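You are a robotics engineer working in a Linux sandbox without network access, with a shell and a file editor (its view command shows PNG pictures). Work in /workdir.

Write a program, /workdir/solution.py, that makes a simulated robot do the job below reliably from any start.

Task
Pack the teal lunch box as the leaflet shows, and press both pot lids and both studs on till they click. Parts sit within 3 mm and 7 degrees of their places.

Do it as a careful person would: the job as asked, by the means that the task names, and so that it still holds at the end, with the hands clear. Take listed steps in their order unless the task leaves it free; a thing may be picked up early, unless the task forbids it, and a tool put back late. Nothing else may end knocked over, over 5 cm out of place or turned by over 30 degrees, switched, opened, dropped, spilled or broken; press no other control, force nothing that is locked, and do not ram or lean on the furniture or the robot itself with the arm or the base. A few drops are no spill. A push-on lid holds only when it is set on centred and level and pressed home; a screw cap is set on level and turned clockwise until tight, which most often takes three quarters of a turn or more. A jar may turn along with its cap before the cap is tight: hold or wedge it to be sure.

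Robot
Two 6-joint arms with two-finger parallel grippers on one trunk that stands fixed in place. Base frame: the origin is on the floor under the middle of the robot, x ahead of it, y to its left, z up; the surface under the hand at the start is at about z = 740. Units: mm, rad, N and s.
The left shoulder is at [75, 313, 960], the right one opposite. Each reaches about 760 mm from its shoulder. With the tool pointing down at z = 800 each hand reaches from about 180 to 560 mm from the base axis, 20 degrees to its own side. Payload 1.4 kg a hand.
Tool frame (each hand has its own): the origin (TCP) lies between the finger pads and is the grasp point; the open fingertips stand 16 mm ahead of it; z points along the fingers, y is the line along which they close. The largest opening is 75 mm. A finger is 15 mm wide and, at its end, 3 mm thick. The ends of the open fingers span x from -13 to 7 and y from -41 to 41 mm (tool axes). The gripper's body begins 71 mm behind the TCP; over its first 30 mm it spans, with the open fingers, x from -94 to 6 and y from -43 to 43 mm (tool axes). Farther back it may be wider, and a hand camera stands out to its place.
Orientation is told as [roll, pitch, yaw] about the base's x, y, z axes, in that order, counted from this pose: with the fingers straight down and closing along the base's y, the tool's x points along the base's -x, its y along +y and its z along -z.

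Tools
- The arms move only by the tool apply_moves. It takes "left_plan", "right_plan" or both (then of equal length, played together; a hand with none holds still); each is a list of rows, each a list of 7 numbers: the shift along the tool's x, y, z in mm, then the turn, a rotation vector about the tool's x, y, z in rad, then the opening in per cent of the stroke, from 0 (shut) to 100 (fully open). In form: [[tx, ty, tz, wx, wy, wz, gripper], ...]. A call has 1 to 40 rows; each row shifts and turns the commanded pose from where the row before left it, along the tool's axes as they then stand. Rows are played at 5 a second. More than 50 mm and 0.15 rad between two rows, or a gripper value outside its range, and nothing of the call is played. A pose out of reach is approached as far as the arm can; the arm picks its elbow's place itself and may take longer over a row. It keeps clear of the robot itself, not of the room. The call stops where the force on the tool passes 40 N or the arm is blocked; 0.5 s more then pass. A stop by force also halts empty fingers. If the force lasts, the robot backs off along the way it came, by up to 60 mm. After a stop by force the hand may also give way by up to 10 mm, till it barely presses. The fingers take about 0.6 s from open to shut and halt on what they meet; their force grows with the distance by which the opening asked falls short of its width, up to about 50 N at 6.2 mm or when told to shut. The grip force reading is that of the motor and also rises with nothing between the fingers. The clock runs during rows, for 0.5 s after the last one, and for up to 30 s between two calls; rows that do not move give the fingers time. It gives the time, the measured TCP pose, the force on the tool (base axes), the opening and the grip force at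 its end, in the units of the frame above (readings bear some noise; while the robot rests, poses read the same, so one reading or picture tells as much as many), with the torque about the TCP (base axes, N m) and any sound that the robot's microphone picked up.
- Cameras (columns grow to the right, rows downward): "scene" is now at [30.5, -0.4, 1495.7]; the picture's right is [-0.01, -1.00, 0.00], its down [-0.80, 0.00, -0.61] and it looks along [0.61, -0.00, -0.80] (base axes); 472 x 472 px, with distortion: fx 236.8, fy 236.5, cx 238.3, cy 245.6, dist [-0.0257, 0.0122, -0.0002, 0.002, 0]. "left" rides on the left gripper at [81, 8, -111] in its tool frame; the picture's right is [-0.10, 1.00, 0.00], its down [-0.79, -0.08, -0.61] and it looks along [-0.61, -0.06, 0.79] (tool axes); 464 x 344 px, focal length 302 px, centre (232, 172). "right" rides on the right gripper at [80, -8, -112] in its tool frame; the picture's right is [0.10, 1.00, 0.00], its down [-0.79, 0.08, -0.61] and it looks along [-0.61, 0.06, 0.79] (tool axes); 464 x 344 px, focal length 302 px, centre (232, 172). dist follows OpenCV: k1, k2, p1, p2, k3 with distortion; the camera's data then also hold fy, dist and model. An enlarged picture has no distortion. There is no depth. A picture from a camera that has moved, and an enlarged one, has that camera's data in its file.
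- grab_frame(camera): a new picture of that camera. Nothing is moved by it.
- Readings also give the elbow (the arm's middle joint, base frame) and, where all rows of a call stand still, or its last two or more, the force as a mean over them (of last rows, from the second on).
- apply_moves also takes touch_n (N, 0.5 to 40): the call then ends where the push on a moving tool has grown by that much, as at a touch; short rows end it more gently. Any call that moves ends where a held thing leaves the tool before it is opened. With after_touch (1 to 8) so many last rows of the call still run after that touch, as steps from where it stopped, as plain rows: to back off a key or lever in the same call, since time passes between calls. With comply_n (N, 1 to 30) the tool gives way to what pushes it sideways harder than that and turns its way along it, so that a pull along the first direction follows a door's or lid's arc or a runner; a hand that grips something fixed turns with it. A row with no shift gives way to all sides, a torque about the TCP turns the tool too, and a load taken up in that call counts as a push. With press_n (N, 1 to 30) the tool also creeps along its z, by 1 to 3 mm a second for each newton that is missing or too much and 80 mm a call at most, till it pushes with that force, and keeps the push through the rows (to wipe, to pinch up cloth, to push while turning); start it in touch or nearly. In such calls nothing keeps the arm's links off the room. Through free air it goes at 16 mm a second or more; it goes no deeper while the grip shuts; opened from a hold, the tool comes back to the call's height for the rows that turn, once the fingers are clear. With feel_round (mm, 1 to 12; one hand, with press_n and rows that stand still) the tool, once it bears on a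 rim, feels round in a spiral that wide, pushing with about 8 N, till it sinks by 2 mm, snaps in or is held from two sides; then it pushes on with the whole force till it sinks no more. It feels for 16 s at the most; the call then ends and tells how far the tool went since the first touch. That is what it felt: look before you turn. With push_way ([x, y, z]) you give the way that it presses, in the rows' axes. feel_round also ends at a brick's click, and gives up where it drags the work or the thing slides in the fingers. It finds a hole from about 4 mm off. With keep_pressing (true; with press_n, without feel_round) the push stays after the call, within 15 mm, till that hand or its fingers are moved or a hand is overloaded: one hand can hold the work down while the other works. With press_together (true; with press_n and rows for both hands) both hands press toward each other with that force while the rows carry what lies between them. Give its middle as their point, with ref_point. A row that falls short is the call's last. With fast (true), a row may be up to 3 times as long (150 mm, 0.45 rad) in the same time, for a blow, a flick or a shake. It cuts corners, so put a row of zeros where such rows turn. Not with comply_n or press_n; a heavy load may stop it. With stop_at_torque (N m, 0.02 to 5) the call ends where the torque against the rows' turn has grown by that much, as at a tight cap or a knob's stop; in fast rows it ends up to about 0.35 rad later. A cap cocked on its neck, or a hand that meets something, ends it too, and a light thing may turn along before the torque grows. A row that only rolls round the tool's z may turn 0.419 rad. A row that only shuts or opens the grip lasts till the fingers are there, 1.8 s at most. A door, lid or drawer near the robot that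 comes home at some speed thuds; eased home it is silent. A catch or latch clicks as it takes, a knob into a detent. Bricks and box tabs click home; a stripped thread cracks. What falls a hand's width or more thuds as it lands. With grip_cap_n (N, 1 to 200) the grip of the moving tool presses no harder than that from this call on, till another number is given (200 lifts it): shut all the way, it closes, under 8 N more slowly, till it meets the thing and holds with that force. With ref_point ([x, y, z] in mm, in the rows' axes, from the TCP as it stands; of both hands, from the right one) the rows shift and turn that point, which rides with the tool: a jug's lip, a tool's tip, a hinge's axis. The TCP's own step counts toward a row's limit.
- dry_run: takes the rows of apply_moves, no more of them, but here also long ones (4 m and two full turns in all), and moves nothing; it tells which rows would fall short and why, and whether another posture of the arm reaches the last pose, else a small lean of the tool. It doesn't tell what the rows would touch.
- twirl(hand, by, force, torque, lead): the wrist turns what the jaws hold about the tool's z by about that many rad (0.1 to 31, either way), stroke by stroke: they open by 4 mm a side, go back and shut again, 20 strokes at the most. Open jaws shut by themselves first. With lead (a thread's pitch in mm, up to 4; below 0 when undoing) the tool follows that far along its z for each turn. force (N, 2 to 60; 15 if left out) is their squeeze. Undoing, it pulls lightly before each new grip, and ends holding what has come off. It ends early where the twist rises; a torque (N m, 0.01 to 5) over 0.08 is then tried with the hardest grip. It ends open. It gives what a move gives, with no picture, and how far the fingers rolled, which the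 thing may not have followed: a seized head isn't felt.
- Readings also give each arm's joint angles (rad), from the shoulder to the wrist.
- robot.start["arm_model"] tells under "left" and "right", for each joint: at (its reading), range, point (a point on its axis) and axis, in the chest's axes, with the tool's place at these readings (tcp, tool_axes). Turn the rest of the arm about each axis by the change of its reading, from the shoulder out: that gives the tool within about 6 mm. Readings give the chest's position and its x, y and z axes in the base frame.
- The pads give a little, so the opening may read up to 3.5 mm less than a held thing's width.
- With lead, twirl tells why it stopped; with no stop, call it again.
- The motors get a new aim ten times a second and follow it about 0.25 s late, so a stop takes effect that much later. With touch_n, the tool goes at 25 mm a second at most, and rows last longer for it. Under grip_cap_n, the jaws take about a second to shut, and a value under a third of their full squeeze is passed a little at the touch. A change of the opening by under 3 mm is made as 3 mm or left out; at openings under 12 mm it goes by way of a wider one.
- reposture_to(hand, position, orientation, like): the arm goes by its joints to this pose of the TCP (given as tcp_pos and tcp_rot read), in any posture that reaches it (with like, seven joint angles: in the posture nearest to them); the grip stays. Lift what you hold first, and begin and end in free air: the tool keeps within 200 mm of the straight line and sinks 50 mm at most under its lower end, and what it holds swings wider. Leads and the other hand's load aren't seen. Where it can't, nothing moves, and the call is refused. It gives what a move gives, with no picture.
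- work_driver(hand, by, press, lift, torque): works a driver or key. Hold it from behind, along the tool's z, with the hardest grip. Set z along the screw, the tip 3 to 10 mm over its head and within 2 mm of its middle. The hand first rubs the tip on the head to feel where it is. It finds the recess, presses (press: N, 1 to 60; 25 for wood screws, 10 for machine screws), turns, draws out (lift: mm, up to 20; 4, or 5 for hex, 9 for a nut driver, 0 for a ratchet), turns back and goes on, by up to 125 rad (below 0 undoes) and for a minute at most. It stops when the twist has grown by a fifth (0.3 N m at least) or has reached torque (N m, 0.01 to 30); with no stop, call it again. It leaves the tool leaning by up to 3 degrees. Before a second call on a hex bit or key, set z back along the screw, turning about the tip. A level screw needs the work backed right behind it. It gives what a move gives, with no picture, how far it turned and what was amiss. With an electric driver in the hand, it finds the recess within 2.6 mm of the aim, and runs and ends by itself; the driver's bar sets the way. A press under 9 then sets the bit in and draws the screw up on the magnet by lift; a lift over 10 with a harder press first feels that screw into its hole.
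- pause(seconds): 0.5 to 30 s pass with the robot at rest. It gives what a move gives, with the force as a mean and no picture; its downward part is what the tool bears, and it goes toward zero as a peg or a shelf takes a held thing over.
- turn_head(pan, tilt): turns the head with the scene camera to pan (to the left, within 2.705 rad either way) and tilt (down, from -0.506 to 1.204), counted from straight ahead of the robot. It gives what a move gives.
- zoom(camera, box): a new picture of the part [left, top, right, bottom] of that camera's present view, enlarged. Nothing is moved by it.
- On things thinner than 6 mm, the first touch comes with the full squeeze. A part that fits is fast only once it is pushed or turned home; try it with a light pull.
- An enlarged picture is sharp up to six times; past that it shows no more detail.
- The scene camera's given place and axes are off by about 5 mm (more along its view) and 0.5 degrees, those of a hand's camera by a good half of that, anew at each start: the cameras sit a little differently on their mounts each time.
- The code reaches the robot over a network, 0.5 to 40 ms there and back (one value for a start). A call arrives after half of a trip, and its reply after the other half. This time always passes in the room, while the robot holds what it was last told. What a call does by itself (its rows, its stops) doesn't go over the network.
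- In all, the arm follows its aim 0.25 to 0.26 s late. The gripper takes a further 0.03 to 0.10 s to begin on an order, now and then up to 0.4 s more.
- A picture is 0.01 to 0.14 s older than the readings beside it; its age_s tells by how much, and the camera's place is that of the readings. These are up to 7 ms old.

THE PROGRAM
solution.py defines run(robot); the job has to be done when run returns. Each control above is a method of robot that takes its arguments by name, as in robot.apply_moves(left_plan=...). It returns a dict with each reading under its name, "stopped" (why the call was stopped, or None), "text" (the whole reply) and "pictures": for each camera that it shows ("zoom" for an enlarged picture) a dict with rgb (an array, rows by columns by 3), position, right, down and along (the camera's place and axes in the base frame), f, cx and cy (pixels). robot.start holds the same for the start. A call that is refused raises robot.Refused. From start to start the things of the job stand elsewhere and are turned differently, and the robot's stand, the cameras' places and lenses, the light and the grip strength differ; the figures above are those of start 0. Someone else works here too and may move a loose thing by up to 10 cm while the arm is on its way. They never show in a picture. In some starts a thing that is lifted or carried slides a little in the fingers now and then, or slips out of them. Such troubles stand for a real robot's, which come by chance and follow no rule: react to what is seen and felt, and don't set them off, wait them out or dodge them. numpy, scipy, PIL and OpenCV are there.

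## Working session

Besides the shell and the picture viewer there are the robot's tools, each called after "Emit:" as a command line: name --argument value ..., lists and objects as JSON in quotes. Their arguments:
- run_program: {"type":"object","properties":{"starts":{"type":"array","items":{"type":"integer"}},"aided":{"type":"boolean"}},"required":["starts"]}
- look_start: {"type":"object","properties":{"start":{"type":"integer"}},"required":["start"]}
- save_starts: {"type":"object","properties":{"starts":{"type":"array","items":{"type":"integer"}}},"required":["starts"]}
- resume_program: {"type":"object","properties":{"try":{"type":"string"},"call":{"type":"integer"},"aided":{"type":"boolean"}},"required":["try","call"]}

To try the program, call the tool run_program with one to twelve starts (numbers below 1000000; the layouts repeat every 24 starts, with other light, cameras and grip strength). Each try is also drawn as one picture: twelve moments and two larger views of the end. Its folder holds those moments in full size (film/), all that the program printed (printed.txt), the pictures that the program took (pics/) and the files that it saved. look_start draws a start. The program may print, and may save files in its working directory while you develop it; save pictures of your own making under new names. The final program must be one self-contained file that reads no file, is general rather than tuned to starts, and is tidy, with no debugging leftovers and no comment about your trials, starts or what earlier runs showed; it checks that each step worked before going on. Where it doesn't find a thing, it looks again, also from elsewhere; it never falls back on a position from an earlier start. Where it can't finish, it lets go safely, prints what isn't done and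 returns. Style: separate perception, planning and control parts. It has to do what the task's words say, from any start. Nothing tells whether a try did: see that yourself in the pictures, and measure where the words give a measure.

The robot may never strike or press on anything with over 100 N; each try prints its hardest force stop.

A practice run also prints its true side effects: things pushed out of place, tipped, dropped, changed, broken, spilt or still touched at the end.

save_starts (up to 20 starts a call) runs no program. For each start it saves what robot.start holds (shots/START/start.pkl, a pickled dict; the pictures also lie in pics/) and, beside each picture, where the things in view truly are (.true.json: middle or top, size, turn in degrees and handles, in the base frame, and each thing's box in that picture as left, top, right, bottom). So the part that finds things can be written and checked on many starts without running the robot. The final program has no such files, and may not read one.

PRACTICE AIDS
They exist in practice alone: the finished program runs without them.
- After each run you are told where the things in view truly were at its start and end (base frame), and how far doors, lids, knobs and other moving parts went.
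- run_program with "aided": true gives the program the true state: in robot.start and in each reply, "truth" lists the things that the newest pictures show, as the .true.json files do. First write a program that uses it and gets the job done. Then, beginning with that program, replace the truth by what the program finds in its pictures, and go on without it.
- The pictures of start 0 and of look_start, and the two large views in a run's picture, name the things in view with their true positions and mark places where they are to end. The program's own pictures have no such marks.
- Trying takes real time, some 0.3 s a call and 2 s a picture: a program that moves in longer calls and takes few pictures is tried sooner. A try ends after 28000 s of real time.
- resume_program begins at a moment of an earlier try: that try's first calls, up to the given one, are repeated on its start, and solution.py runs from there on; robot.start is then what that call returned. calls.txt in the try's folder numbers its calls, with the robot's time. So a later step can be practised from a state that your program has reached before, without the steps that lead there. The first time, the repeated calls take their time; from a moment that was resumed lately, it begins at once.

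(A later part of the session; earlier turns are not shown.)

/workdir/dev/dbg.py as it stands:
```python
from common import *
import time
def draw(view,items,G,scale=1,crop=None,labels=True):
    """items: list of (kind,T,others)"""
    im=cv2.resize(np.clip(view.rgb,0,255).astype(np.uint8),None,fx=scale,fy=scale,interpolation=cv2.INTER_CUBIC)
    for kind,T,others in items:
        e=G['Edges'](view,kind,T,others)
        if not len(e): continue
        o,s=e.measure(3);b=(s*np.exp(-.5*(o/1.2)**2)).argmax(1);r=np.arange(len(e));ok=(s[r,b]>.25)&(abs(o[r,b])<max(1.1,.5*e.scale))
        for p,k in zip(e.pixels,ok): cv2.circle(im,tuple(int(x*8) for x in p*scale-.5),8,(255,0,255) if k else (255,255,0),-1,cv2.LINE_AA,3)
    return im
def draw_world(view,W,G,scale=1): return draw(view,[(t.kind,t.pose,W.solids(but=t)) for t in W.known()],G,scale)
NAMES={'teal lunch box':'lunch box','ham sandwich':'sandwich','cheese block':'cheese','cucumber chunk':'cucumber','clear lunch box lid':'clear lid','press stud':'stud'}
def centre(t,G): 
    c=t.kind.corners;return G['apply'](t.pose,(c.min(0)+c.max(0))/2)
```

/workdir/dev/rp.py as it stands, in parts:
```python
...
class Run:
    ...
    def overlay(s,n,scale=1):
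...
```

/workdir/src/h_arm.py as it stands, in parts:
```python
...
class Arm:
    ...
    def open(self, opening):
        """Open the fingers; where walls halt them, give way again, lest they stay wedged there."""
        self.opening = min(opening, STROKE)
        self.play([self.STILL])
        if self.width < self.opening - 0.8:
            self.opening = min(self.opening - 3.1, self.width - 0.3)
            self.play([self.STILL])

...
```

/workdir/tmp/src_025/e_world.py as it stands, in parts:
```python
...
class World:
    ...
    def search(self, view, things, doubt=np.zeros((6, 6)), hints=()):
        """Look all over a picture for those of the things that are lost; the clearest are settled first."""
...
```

```bash
cd /workdir; awk '/^== 2 divider @96/,/^== 2 divider @193/' runs/034_start63/trace.txt | grep -v "survey#\|lost:" | cut -c1-200 | head -40; cd dev; python3 rp.py 034_start63 120 140 158 s=1 c=3 2>&1 | tail -1 | cut -c1-200
```

```text
== 2 divider @96 t=127.2
  take div2 left at [572. 260. 775.] w60 lean20 skew0/0 cost1.1 
  look#98 l cam1.4/0.2 fooboa:89 div2:90 icepac:79 san1:79
   #102 135.3s {'grip_cap_n': 25.0} w 59.7 g 23.3 F [-5.4, 0.8, 1.2]  
  look#106 l held[True 94 [ 0.  -0.1 -0.3  0.2  0.5  0.1]] cam0.4/0.1 fooboa:85 icepac:73 san1:84 ERR[2.5 0.2 0.8] tilt 4/3
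   #107 143.5s {} w 0.0 g 0.0 F [-1.2, 0.6, -0.4] STOP TEST: the held thing left the tool 
  TROUBLE the left arm was stopped: TEST: the held thing left the tool
   search [('div2', array([505., 122., 763.]))]
  RECOVERED div2 [505. 122. 763.] 29 ERR[ 0.6 -0.2  1.5] tilt 29/81 
== 2 divider @118 t=149.0
  take div2 left at [505. 122. 763.] w49 lean22 skew0/0 cost15.2 VIA
  look#120 l cam0.9/0.4 lunbox:84 div2:94
   #125 164.2s {'grip_cap_n': 25.0} w 18.0 g 22.6 F [-1.0, 0.5, 13.5]  
  TROUBLE the fingers did not close on the divider
   search [('div2', array([512., 126., 769.]))]
== 2 divider @138 t=172.2
  take div2 left at [512. 126. 769.] w49 lean6 skew0/0 cost11.2 VIA
  look#140 l cam1.5/0.1 lunbox:73 fooboa:62d2 div2:81
   #143 185.6s {'grip_cap_n': 25.0} w 0.0 g 10.5 F [0.6, -0.2, 0.0]  
  TROUBLE the fingers did not close on the divider
   search [('div2', array([506., 131., 760.]))]
== 2 divider @156 t=192.9
  TOW div2 [506. 131. 760.]
  take div2 right at [506. 131. 760.] w60 lean50 skew-14/34 cost46.2 VIA
  look#158 r cam1.8/0.5 lunbox:77 div2:91 fooboa:76 fla:74
   settle x4 miss 2.4/1.5
   #166 211.6s {'grip_cap_n': 25.0} w 5.7 g 21.0 F [-0.1, -0.8, 8.3]  
  TROUBLE the fingers did not close on the divider
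   search [('div2', array([479., 120., 802.]))]
== 2 divider @180 t=221.8
  take div2 left at [479. 120. 802.] w49 lean14 skew0/0 cost10.9 VIA
  look#182 l cam0.4/0.3 lunbox:84 div2:48n45
   search [('div2', array([517., 122., 745.]))]
== 2 divider @182 t=230.4
  TOW div2 [517. 122. 745.]
  TROUBLE the divider cannot be taken where it lies
== 2 divider @193 t=238.8
```

View /workdir/tmp/a.png

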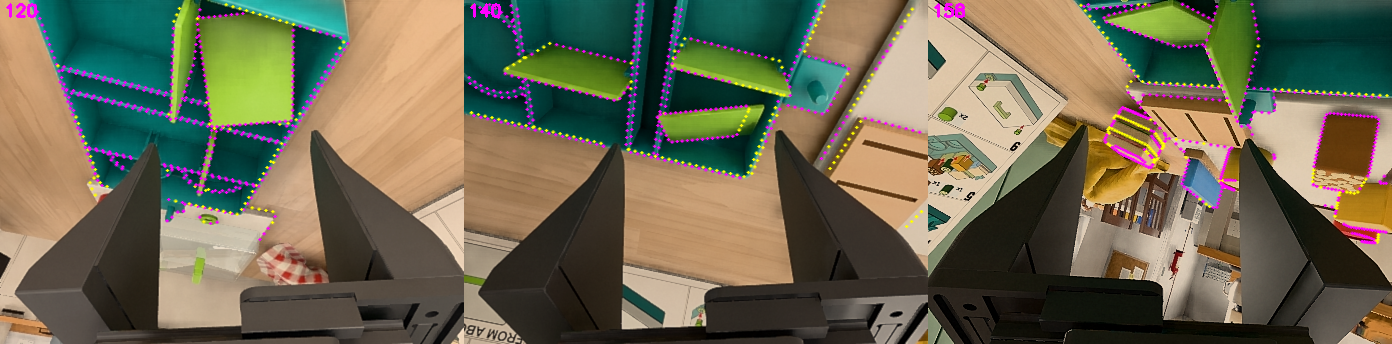

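```bash
cd /workdir; python3 - <<'E'
import glob,pickle,re
tot=0
for d in sorted(glob.glob('runs/0[123]*')):
    try: L=pickle.load(open(d+'/log.pkl','rb'));tr=open(d+'/trace.txt').read().split('\n')
    except Exception as e: continue
    n=sum(l.startswith('  take') for l in tr);tot+=n;out=[];cur=''
    for l in tr:
        if l.startswith('== '): cur=' '.join(l.split()[1:3])
        if 'left the tool' in l and 'TEST' not in l and 'STOP' in l:
            k=int(re.search(r'#(\d+)',l)[1]);c=[c for c in L['calls'] if c['n']==k][0];h='left' if 'left_plan' in c['kw'] else 'right'
            out.append(f"DROP {cur} row{re.search(r'row (\d+)',l)[1]}/{len(c['kw'][h+'_plan'])} z{c[h+'_tcp_pos'][2]:.0f}")
        m=re.search(r'held\[True \S+ \[(.*?)\]',l)
        if m:
            v=[float(x) for x in re.findall(r'-?\d+\.\d*',m[1])]
            if len(v)==6 and max(map(abs,v[:3]))>4.5: out.append('s'+cur.split()[0])
    if any('DROP' in o for o in out) or len(out)>1: print(d[5:],n,' '.join(out))
print(tot)
E
```

```text
013_start0 5 DROP 3 ice row3/3 z824
017_start3 25 DROP 5 sandwich row20/20 z830
018_start3 18 DROP 13 clear row4/27 z865
023_start10 19 s14 s14
023_start29 20 s3 s14 s14
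023_start7 18 DROP 4 sandwich row9/16 z857
025_start27 18 DROP 6 cheese row4/15 z853
025_start32 23 s5 s6
025_start33 29 DROP 3 ice row5/10 z916 s4
027_start15 25 DROP 5 sandwich row6/14 z838 DROP 9 red row5/21 z822
032_start20 16 s3 s5
034_start60 30 s3 s5 s14 s14 DROP 14 stud row15/16 z818
034_start63 34 s4 s4 s5
834
```

```bash
cd /workdir; awk '/^== 8 flapjack @285/,/^== 9 /' runs/034_start64/trace.txt | cut -c1-230 | head -34; cat dev/sv3.py
```

```text
== 8 flapjack @285 t=337.6
  take fla left at [426. 362. 771.] w48 lean8 skew0/0 cost2.0 
  look#287 l cam0.4/0.2 lunbox:66 fooboa:82d2 fla:65 yelpot:81
   search [('fla', array([426., 362., 771.]))]
   #291 347.8s {'grip_cap_n': 3.5} w 45.3 g 10.6 F [-0.7, 0.8, 1.3]  
  look#295 l held[True 74 [-0.7 -0.1  0.   0.2 -0.1 -0. ]] cam0.2/0.1 lunbox:67 fooboa:87 yelpot:73 ERR[1.2 1.  0.8] tilt 0/0
  look#297 l held[True 72 [ 0.1  0.  -0.  -0.   0.   0.1]] cam0.7/0.2 lunbox:54 fooboa:36n15 lidboa:81 ERR[-0.8 -0.7  1. ] tilt 1/0
   #298 359.6s {} w 0.3 g 0.1 F [-2.0, 0.4, -1.0] STOP TEST: the held thing left the tool 
  TROUBLE the left arm was stopped: TEST: the held thing left the tool
  survey#302 cam0.1/0.0 lunbox:71d2 fooboa:79 lidboa:75d6 clelid:85 redpot:77 yelpot:72d2 redpotlid:95d2 yelpotlid:81 stu0:90 stu1:88
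   search [('fla', array([ 751., -113.,  768.]))]
   lost: [] 6.5s
  RECOVERED fla [ 751. -113.  768.] 41 ERR[ 221.9 -266.7    3.2] tilt 41/0 
== 8 flapjack @309 t=364.6
  take fla right at [ 751. -113.  768.] w32 lean49 skew0/0 cost10.9 VIA
  look#311 r cam0.0/0.0 
   search [('fla', None)]
  look#313 r cam0.0/0.0 lidboa:49n22
   search [('fla', None)]
== 8 flapjack @313 t=381.7
  survey#315 cam0.0/0.0 lunbox:70 fooboa:80 lidboa:75 clelid:85 redpot:77 yelpot:74 redpotlid:95 yelpotlid:80 stu0:90 stu1:88
   search [('fla', array([ 751., -113.,  769.]))]
   lost: [] 6.5s
  take fla right at [ 751. -113.  769.] w32 lean45 skew0/0 cost11.5 VIA
  look#324 r cam0.0/0.0 
   search [('fla', None)]
  look#326 r cam5.9/0.5 lidboa:52
   search [('fla', None)]
== 8 flapjack @326 t=411.5
  survey#328 cam0.0/0.0 lunbox:70 fooboa:80 lidboa:74 clelid:85 redpot:77 yelpot:74 redpotlid:95 yelpotlid:80 stu0:90 stu1:88
   search [('fla', array([ 752., -114.,  769.]))]
   lost: [] 6.4s
  take fla right at [ 752. -114.  769.] w32 lean43 skew0/0 cost11.7 VIA
  look#337 r cam0.0/0.0 
"""sv3.py RUN[:n] KINDNAME : list the fits tried for a kind in a survey"""
from rp import *
name,_,n=sys.argv[1].partition(':');R=Run(name);n=int(n) if n else min(k for k in R.looks if R.looks[k]['hand']=='scene')
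G=globals();K=G[sys.argv[2]];bf=best_fit;L=[]
def best_fit(view,kind,T,spread,others,tries):
    f=bf(view,kind,T,spread,others,tries)
    if kind.name==K.name: L.append((tries,[k for k in 'LYING_LEVEL LEANING LYING_ANYHOW PERCHED SEATED NEARLY_SEATED'.split() if np.allclose(G[k],spread)],T,f))
    return f
import rp;rp.best_fit=best_fit
j,v=R.redo(n);truth={}
for k in range(n,j.robot.n+1):
    for u in R.calls[k].get('truth') or []: truth[(u['name'],tuple(u['centre']))]=u
j.robot.truth=list(truth.values());t=[t for t in j.world.things if t.kind.name==K.name][0]
for tries,nm,T,f in L:
    if f.quality>float(sys.argv[3] if len(sys.argv)>3 else .4): print(tries,nm,'guess',error(t,T),'->',error(t,f.pose),'z%.2f q %.2f n %d'%(f.pose[2,2],f.quality,f.count))
```

```bash
cd /workdir/dev; export OMP_NUM_THREADS=1; python3 sv3.py 034_start64:302 FLAPJACK 0.35 2>&1 | tail -22 | cut -c1-170; python3 - <<'E'
from rp import *
R=Run('034_start64');im=R.overlay(302,1)
cv2.imwrite('/workdir/tmp/a.png',cv2.resize(im[0:420,450:1350],None,fx=1.5,fy=1.5,interpolation=cv2.INTER_CUBIC)[:,:,::-1])
E
```

```text
4 [] guess  ERR[ 213.6 -269.8   -3.4] tilt 0/0 ->  ERR[ 209.3 -266.5    0.9] tilt 12/0 z-0.98 q 0.47 n 58
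4 [] guess  ERR[ 206.3 -272.    -3.4] tilt 0/0 ->  ERR[ 205.9 -271.4   -3.4] tilt 0/0 z1.00 q 0.37 n 55
4 [] guess  ERR[ 206.3 -272.    -3.4] tilt 0/0 ->  ERR[ 205.2 -274.1   -2.1] tilt 5/0 z1.00 q 0.37 n 55
4 [] guess  ERR[ 206.3 -272.    -3.4] tilt 0/0 ->  ERR[ 205.9 -271.4   -3.4] tilt 0/0 z-1.00 q 0.37 n 55
4 [] guess  ERR[ 206.3 -272.    -3.4] tilt 0/0 ->  ERR[ 205.2 -274.1   -2.1] tilt 5/0 z-1.00 q 0.37 n 55
4 [] guess  ERR[ 215.3 -269.1   -8.9] tilt 0/0 ->  ERR[ 217.  -267.9   -8.8] tilt 0/0 z0.00 q 0.40 n 56
4 [] guess  ERR[ 215.3 -269.1   -8.9] tilt 0/0 ->  ERR[ 213.5 -268.9   -5.6] tilt 8/0 z0.13 q 0.42 n 57
4 [] guess  ERR[ 215.3 -269.1   -8.9] tilt 0/0 ->  ERR[ 217.  -267.9   -8.8] tilt 0/0 z-0.00 q 0.40 n 56
4 [] guess  ERR[ 215.3 -269.1   -8.9] tilt 0/0 ->  ERR[ 213.5 -268.9   -5.6] tilt 8/0 z-0.13 q 0.42 n 57
4 [] guess  ERR[ 202.  -271.5   -0.9] tilt 0/0 ->  ERR[ 203.3 -270.7   -0.9] tilt 0/0 z0.00 q 0.36 n 55
4 [] guess  ERR[ 202.  -271.5   -0.9] tilt 0/0 ->  ERR[ 201.2 -273.6    1.9] tilt 10/0 z0.06 q 0.38 n 55
4 [] guess  ERR[ 202.  -271.5   -0.9] tilt 0/0 ->  ERR[ 203.3 -270.7   -0.9] tilt 0/0 z-0.00 q 0.36 n 55
4 [] guess  ERR[ 202.  -271.5   -0.9] tilt 0/0 ->  ERR[ 201.2 -273.6    1.9] tilt 10/0 z-0.06 q 0.38 n 55
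4 [] guess  ERR[ 206.3 -273.4   -3.4] tilt 0/0 ->  ERR[ 205.3 -275.2   -2.1] tilt 6/0 z1.00 q 0.35 n 55
4 [] guess  ERR[ 206.3 -273.4   -3.4] tilt 0/0 ->  ERR[ 205.3 -275.2   -2.1] tilt 6/0 z-1.00 q 0.35 n 55
4 [] guess  ERR[ 215.3 -269.1   -8.9] tilt 0/0 ->  ERR[ 214.1 -269.2   -6. ] tilt 9/0 z0.14 q 0.41 n 57
4 [] guess  ERR[ 215.3 -269.1   -8.9] tilt 0/0 ->  ERR[ 214.1 -269.2   -6. ] tilt 9/0 z-0.14 q 0.41 n 57
4 [] guess  ERR[ 203.9 -273.    -0.9] tilt 0/0 ->  ERR[ 202.7 -274.9    0.7] tilt 6/0 z0.04 q 0.35 n 55
4 [] guess  ERR[ 199.5 -271.8    7.4] tilt 32/0 ->  ERR[ 200.4 -272.1    7.9] tilt 35/0 z-0.56 q 0.39 n 51
4 [] guess  ERR[ 199.5 -270.5    7.4] tilt 32/0 ->  ERR[ 200.5 -272.1    7.2] tilt 33/0 z-0.54 q 0.38 n 52
4 [] guess  ERR[ 218.7 -266.6    4.6] tilt 41/0 ->  ERR[ 222.  -266.7    3.1] tilt 41/0 z-0.03 q 0.74 n 46
4 [] guess  ERR[ 218.7 -265.3    4.6] tilt 41/0 ->  ERR[ 221.9 -266.7    3.2] tilt 41/0 z-0.03 q 0.74 n 46
```

View /workdir/tmp/a.png

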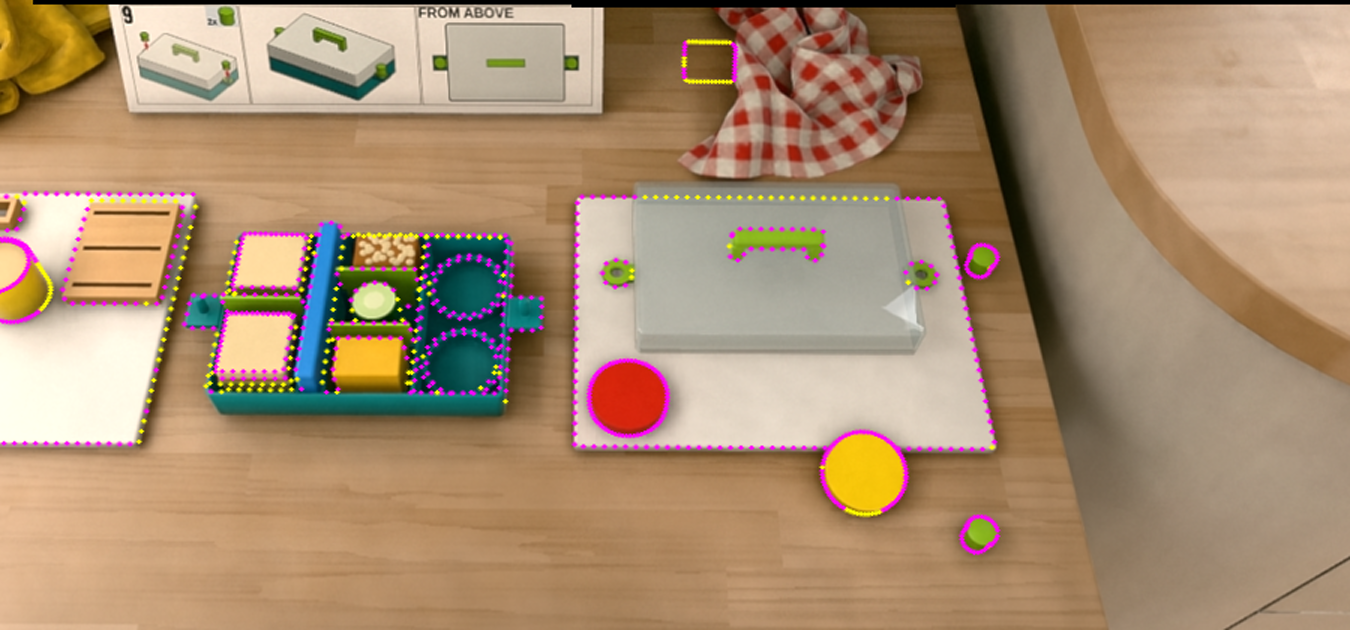

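```bash
cd /workdir/dev; export OMP_NUM_THREADS=1; python3 sv3.py 034_start64:302 FLAPJACK 0.0 2>&1 | grep -v "ERR\[ *-\?[0-9]\{3\}" | sort -u | tail -12 | cut -c1-170; sed -n '/^def likeness/,/^class Fit/p' ../src/d_vision.py; grep -n -A22 "^COLOURS" ../src/d_vision.py
```

```text
0 ['NEARLY_SEATED'] guess  ERR[-0.   3.2  0.7] tilt 0/0 ->  ERR[-0.6  0.   0.7] tilt 1/0 z1.00 q 0.62 n 30
4 [] guess  ERR[-0.   3.2  0.7] tilt 0/0 ->  ERR[-0.8 -0.1  0.7] tilt 1/0 z1.00 q 0.68 n 30
def likeness(rgb, colours):
    """How well (0 to 1) balanced colours fit any of the named ones."""
    hue, saturation, value = cv2.split(cv2.cvtColor(np.float32(rgb) / 255, cv2.COLOR_RGB2HSV))
    channels = (hue + 30) % 360 - 30, saturation, value
    return np.max([np.prod([window(x, *limits) for x, limits in zip(channels, COLOURS[colour])], axis=0)
                   for colour in colours.split()], axis=0)


@cache
def akin(colours, others):
    """Whether two sets of named colours can look the same."""
    return any(all(a[0] < b[1] and b[0] < a[1] for a, b in zip(COLOURS[one], COLOURS[other]))
               for one in colours.split() for other in others.split() if one in COLOURS and other in COLOURS)


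def unveiled(profiles):
    """Rows of colours that are seen through the clear lid, as they would be without it."""
    return (profiles - 0.92 * profiles.min(axis=(1, 2), keepdims=True)) * 2.2


@dataclass(eq=False)
class View:
    """A picture without distortion, and where its camera is believed to be."""
    rgb: np.ndarray
    focal: float
    centre: np.ndarray
    pose: np.ndarray
    in_the_way: list = field(default_factory=list)  # the solids of the robot and its load, placed from the camera

    @property
    def screens(self):
        return [(self.pose @ T, solid, colour) for T, solid, colour in self.in_the_way]

    def screen(self, solids):
        self.in_the_way += [(inverse(self.pose) @ T, solid, colour) for T, solid, colour in solids]

    @property
    def eye(self):
        return self.pose[:3, 3]

    def project(self, points):
        local = (points - self.eye) @ self.pose[:3, :3]
        return local[..., :2] / np.maximum(local[..., 2:], 1.0) * self.focal + self.centre, local[..., 2]

    def in_front(self, corners):
        """Of a convex piece, the part that lies in front of the camera."""
        depth = (corners - self.eye) @ self.pose[:3, 2] - 25.0
        front = depth > 0
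        a, b = corners[front, None], corners[None, ~front]
        share = depth[front, None] / (depth[front, None] - depth[None, ~front])
        return np.vstack([corners[front], (a + (b - a) * share[..., None]).reshape(-1, 3)])

    def rays(self, pixels):
        """The steps along the pixels' lines of sight for one unit of depth."""
        flat = (np.asarray(pixels, float) - self.centre) / self.focal
        return flat @ self.pose[:3, :2].T + self.pose[:3, 2]

    def at_level(self, pixels, level):
        rays = self.rays(pixels)
        return self.eye + rays * (level - self.eye[2]) / np.minimum(rays[..., 2:], -1e-3)

    def density(self, pixel):
        """Pixels to a millimetre, for a thing on the table that shows there."""
        return self.focal / self.project(self.at_level(pixel, TABLE + 20))[1]

    def covers(self, pixels, border=4):
        return ((pixels > border) & (pixels < np.array(self.rgb.shape[1::-1]) - border)).all(axis=-1)

    def sample(self, pixels):
        return cv2.remap(self.rgb, np.float32(pixels - 0.5), None, cv2.INTER_LINEAR, borderMode=cv2.BORDER_REPLICATE)


def placed_solids(kind, T):
    return [(T, solid, colour) for solid, colour in kind.solids]


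def robot_solids(pieces, T=np.eye(4)):
    return [(T, Solid(piece), "robot") for piece in pieces]


def in_line(view, solids, middle, radius):
    """Those of the solids that may overlap a ball in the picture."""
    if not solids:
        return []
    offsets = np.array([T[:3, :3] @ solid.centre + T[:3, 3] for T, solid, _ in solids] + [middle]) - view.eye
    sizes = np.array([solid.radius for _, solid, _ in solids] + [radius]) + 20
    cones = np.arcsin(np.minimum(sizes / np.linalg.norm(offsets, axis=1), 1))
    apart = np.arccos(np.clip(unit(offsets[:-1]) @ unit(offsets[-1]), -1, 1))
    return list(itertools.compress(solids, apart < cones[:-1] + cones[-1]))


def first_met(view, solids, points, margin=0.0, clear=False):
    """The colour of the first opaque (or clear) solid on each line of sight, and its distance over the point's."""
    colours, shares = np.full(len(points), "", object), np.full(len(points), np.inf)
    rays = unit(points - view.eye)
    for T, solid, colour in (item for item in solids if (item[2] == "clear") == clear):
        offset = apply(T, solid.centre) - view.eye
        near = np.flatnonzero(offset @ offset - (rays @ offset) ** 2 < (solid.radius + margin + 1) ** 2)
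        if len(near):
            back = inverse(T)
            share = solid.entry(apply(back, view.eye), apply(back, points[near]), margin)
            first = share < shares[near]
            colours[near[first]], shares[near[first]] = colour, share[first]
    return colours, shares


def contour(view, corners, spacing):
    """Points along the outline of a convex piece as the camera sees it, and their outward normals in the picture."""
    corners = view.in_front(corners)
    pixels, depth = view.project(corners)
    hull = cv2.convexHull(np.float32(pixels), returnPoints=False).ravel() if len(corners) else []
    if len(hull) < 3:
        return np.zeros((0, 3)), np.zeros((0, 2))
    following = np.roll(hull, -1)
    sides = pixels[following] - pixels[hull]
    lengths = np.linalg.norm(sides, axis=1)
    ends = np.cumsum(lengths)
    run = np.arange(spacing / 2, ends[-1], spacing)
    side = np.searchsorted(ends, run)
    a, b, share = hull[side], following[side], 1 - (ends[side] - run) / lengths[side]
    share = (share * depth[a] / (share * depth[a] + (1 - share) * depth[b]))[:, None]
    return corners[a] * (1 - share) + corners[b] * share, unit(sides[side, ::-1] * (1, -1))


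class Edges:
    """The edge points that a thing in a given pose should show, and what the picture has across each of them."""

    def __init__(self, view, kind, T, others, coarse=False):
        self.view = view
        scale = view.focal / max(view.project(T[:3, 3])[1], 50.0)
        spacing = np.clip(kind.radius * scale / 12, 2.5, 7.0)
        outlines = [(*contour(view, apply(T, corners), spacing), colour, style)
                    for corners, colour, style in kind.outlines if style in ("outer", "crease") or not coarse]
        points, normals = (np.vstack([outline[k] for outline in outlines]) for k in (0, 1))
        colours, styles = (np.repeat([outline[k] for outline in outlines], [len(o[0]) for o in outlines])
                           for k in (2, 3))
        pixels, depth = view.project(points)
        outer = styles == "outer"
        beside = view.eye + view.rays(pixels + 0.8 * normals * outer[:, None]) * (depth[:, None] - 1.5)
        keep, blends = view.covers(pixels), np.zeros(len(points), bool)  # blends: a like colour lies behind
        own, screens = placed_solids(kind, T), view.screens
        for solids, margin in ((screens, 1.5), (own, -0.2), (others, 0.3)):
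            met, share = first_met(view, solids, beside[keep], margin)
            blends[keep] |= outer[keep] & np.fromiter(map(akin, met, colours[keep]), bool)
            keep[keep] = (share > 1) & ~((met == colours[keep]) & outer[keep] & (solids is own))
        if len({colour for _, colour in kind.solids}) > 1:  # a piece of which a mere sliver shows has no clear edge
            met, _ = first_met(view, own, view.eye + view.rays(pixels - 3 * normals)[keep])
            keep[keep] = met == colours[keep]
        self.pixels, self.normals, self.colours, self.styles, self.blends = (
            a[keep] for a in (pixels, normals, colours, styles, blends))
        self.veiled = first_met(view, screens + own + others, beside[keep], clear=True)[1] < 1
        self.scale, self.unlit = scale, None  # unlit: too dark to tell, once it is measured
        across = self.normals @ view.pose[:3, :2].T
        lean = np.sum(self.normals * (self.pixels - view.centre), axis=1, keepdims=True) / view.focal
        gradient = (across - lean * view.pose[:3, 2]) * view.focal / depth[keep, None]
        self.jacobian = np.c_[gradient, np.cross(points[keep] - T[:3, 3], gradient)]  # pixels per nudge of T

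    def __len__(self):
        return len(self.pixels)

    def measure(self, reach):
        """Offsets across each edge point (pixels), and how much each of them looks like that edge (0 to 1)."""
        steps = np.arange(-int(2 * reach) - 7, int(2 * reach) + 8) / 2
        lines = self.pixels[:, None] + steps[:, None] * self.normals[:, None]
        along = self.normals[:, None, ::-1] * (1, -1)
        profile = sum(self.view.sample(lines + k * along) for k in (-1.2, 0, 1.2)) / 3
        self.unlit = profile[:, len(steps) // 2 - 6:len(steps) // 2 + 7].max(axis=(1, 2)) < 50
        profile[self.veiled] = unveiled(profile[self.veiled])
        slope = 2 * gaussian_filter1d(profile, 1.4, axis=1, order=1)
        inner, outer = (sum(np.roll(profile, way * k, axis=1) for k in (3, 4, 5, 6)) / 4 for way in (1, -1))
        strength, match = np.linalg.norm(slope, axis=2), np.zeros(profile.shape[:2])
        for colour, style in set(zip(self.colours, self.styles)):
            rows = (self.colours == colour) & (self.styles == style)
            if colour == "black":
                match[rows] = window(inner[rows].max(2) / (outer[rows].max(2) + 1), 0, 0.62, 0.15) * window(
                    np.ptp(inner[rows], axis=2), 0, 45, 15) * window(outer[rows].max(2), 70, 999, 25)
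                continue
            inside = likeness(inner[rows], colour)
            outside = likeness(outer[rows], colour.replace("bread", "crumb"))  # shaded wood is like bread
            if style == "outer":
                match[rows] = inside * (1 - np.where(self.blends[rows, None], 0.3, 0.8) * outside)
            elif style == "crease":
                match[rows] = inside
            else:
                match[rows] = inside * outside
                strength[rows] = np.maximum(slope[rows].sum(axis=2) * (-0.55 if style == "bright" else 0.55), 0)
        before, after = np.roll(strength, 1, axis=1), np.roll(strength, -1, axis=1)
        peak = (strength >= before) & (strength > after)
        offsets = steps + 0.25 * (before - after) / np.minimum(before - 2 * strength + after, -1e-6) * peak
        score = peak * match * window(strength, 5, 999, 3.5) * (0.6 + 0.4 * np.minimum(strength / 25, 1))
        return offsets[:, 7:-7], score[:, 7:-7]


@dataclass(eq=False)
class Fit:
6:COLOURS = {  # hue (degrees), saturation and value, each as lowest, highest and the width of the fade beyond
7-    "teal": ((162, 197, 12), (0.25, 1, 0.12), (0.06, 9, 0.04)),
8-    "blue": ((201, 224, 6), (0.3, 1, 0.12), (0.25, 9, 0.1)),
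9-    "lime": ((61, 105, 7), (0.45, 1, 0.2), (0.25, 9, 0.1)),
10-    "green": ((58, 125, 8), (0.42, 1, 0.2), (0.05, 0.75, 0.15)),
11-    "pale": ((52, 100, 6), (0.13, 0.42, 0.06), (0.35, 9, 0.1)),
12-    "red": ((-16, 16, 6), (0.4, 1, 0.2), (0.22, 9, 0.1)),
13-    "jam": ((-22, 8, 6), (0.4, 1, 0.2), (0.2, 9, 0.1)),
14-    "yellow": ((37, 54, 3), (0.52, 1, 0.16), (0.4, 9, 0.12)),
15-    "butter": ((34, 54, 2.5), (0.42, 0.6, 0.06), (0.9, 9, 0.08)),
16-    "brown": ((22, 34, 3), (0.72, 1, 0.14), (0.25, 0.9, 0.1)),
17-    "bread": ((34, 52, 3.5), (0.22, 0.68, 0.08), (0.4, 9, 0.1)),
18-    "crumb": ((34, 52, 2.5), (0.2, 0.42, 0.06), (0.7, 9, 0.1)),
19-    "glare": ((24, 50, 3), (0.17, 0.3, 0.04), (0.72, 9, 0.08)),
20-    "ham": ((-15, 20, 4), (0.3, 0.8, 0.1), (0.3, 1.1, 0.1)),
21-    "wood": ((26, 42, 4), (0.45, 0.9, 0.1), (0.35, 1.1, 0.1)),
22-    "white": ((-30, 330, 1), (0, 0.22, 0.07), (0.62, 9, 0.15)),
23-}
24-
25-
26-def window(x, low, high, fade):
27-    return np.clip((x - low) / fade + 1, 0, 1) * np.clip((high - x) / fade + 1, 0, 1)
28-
```

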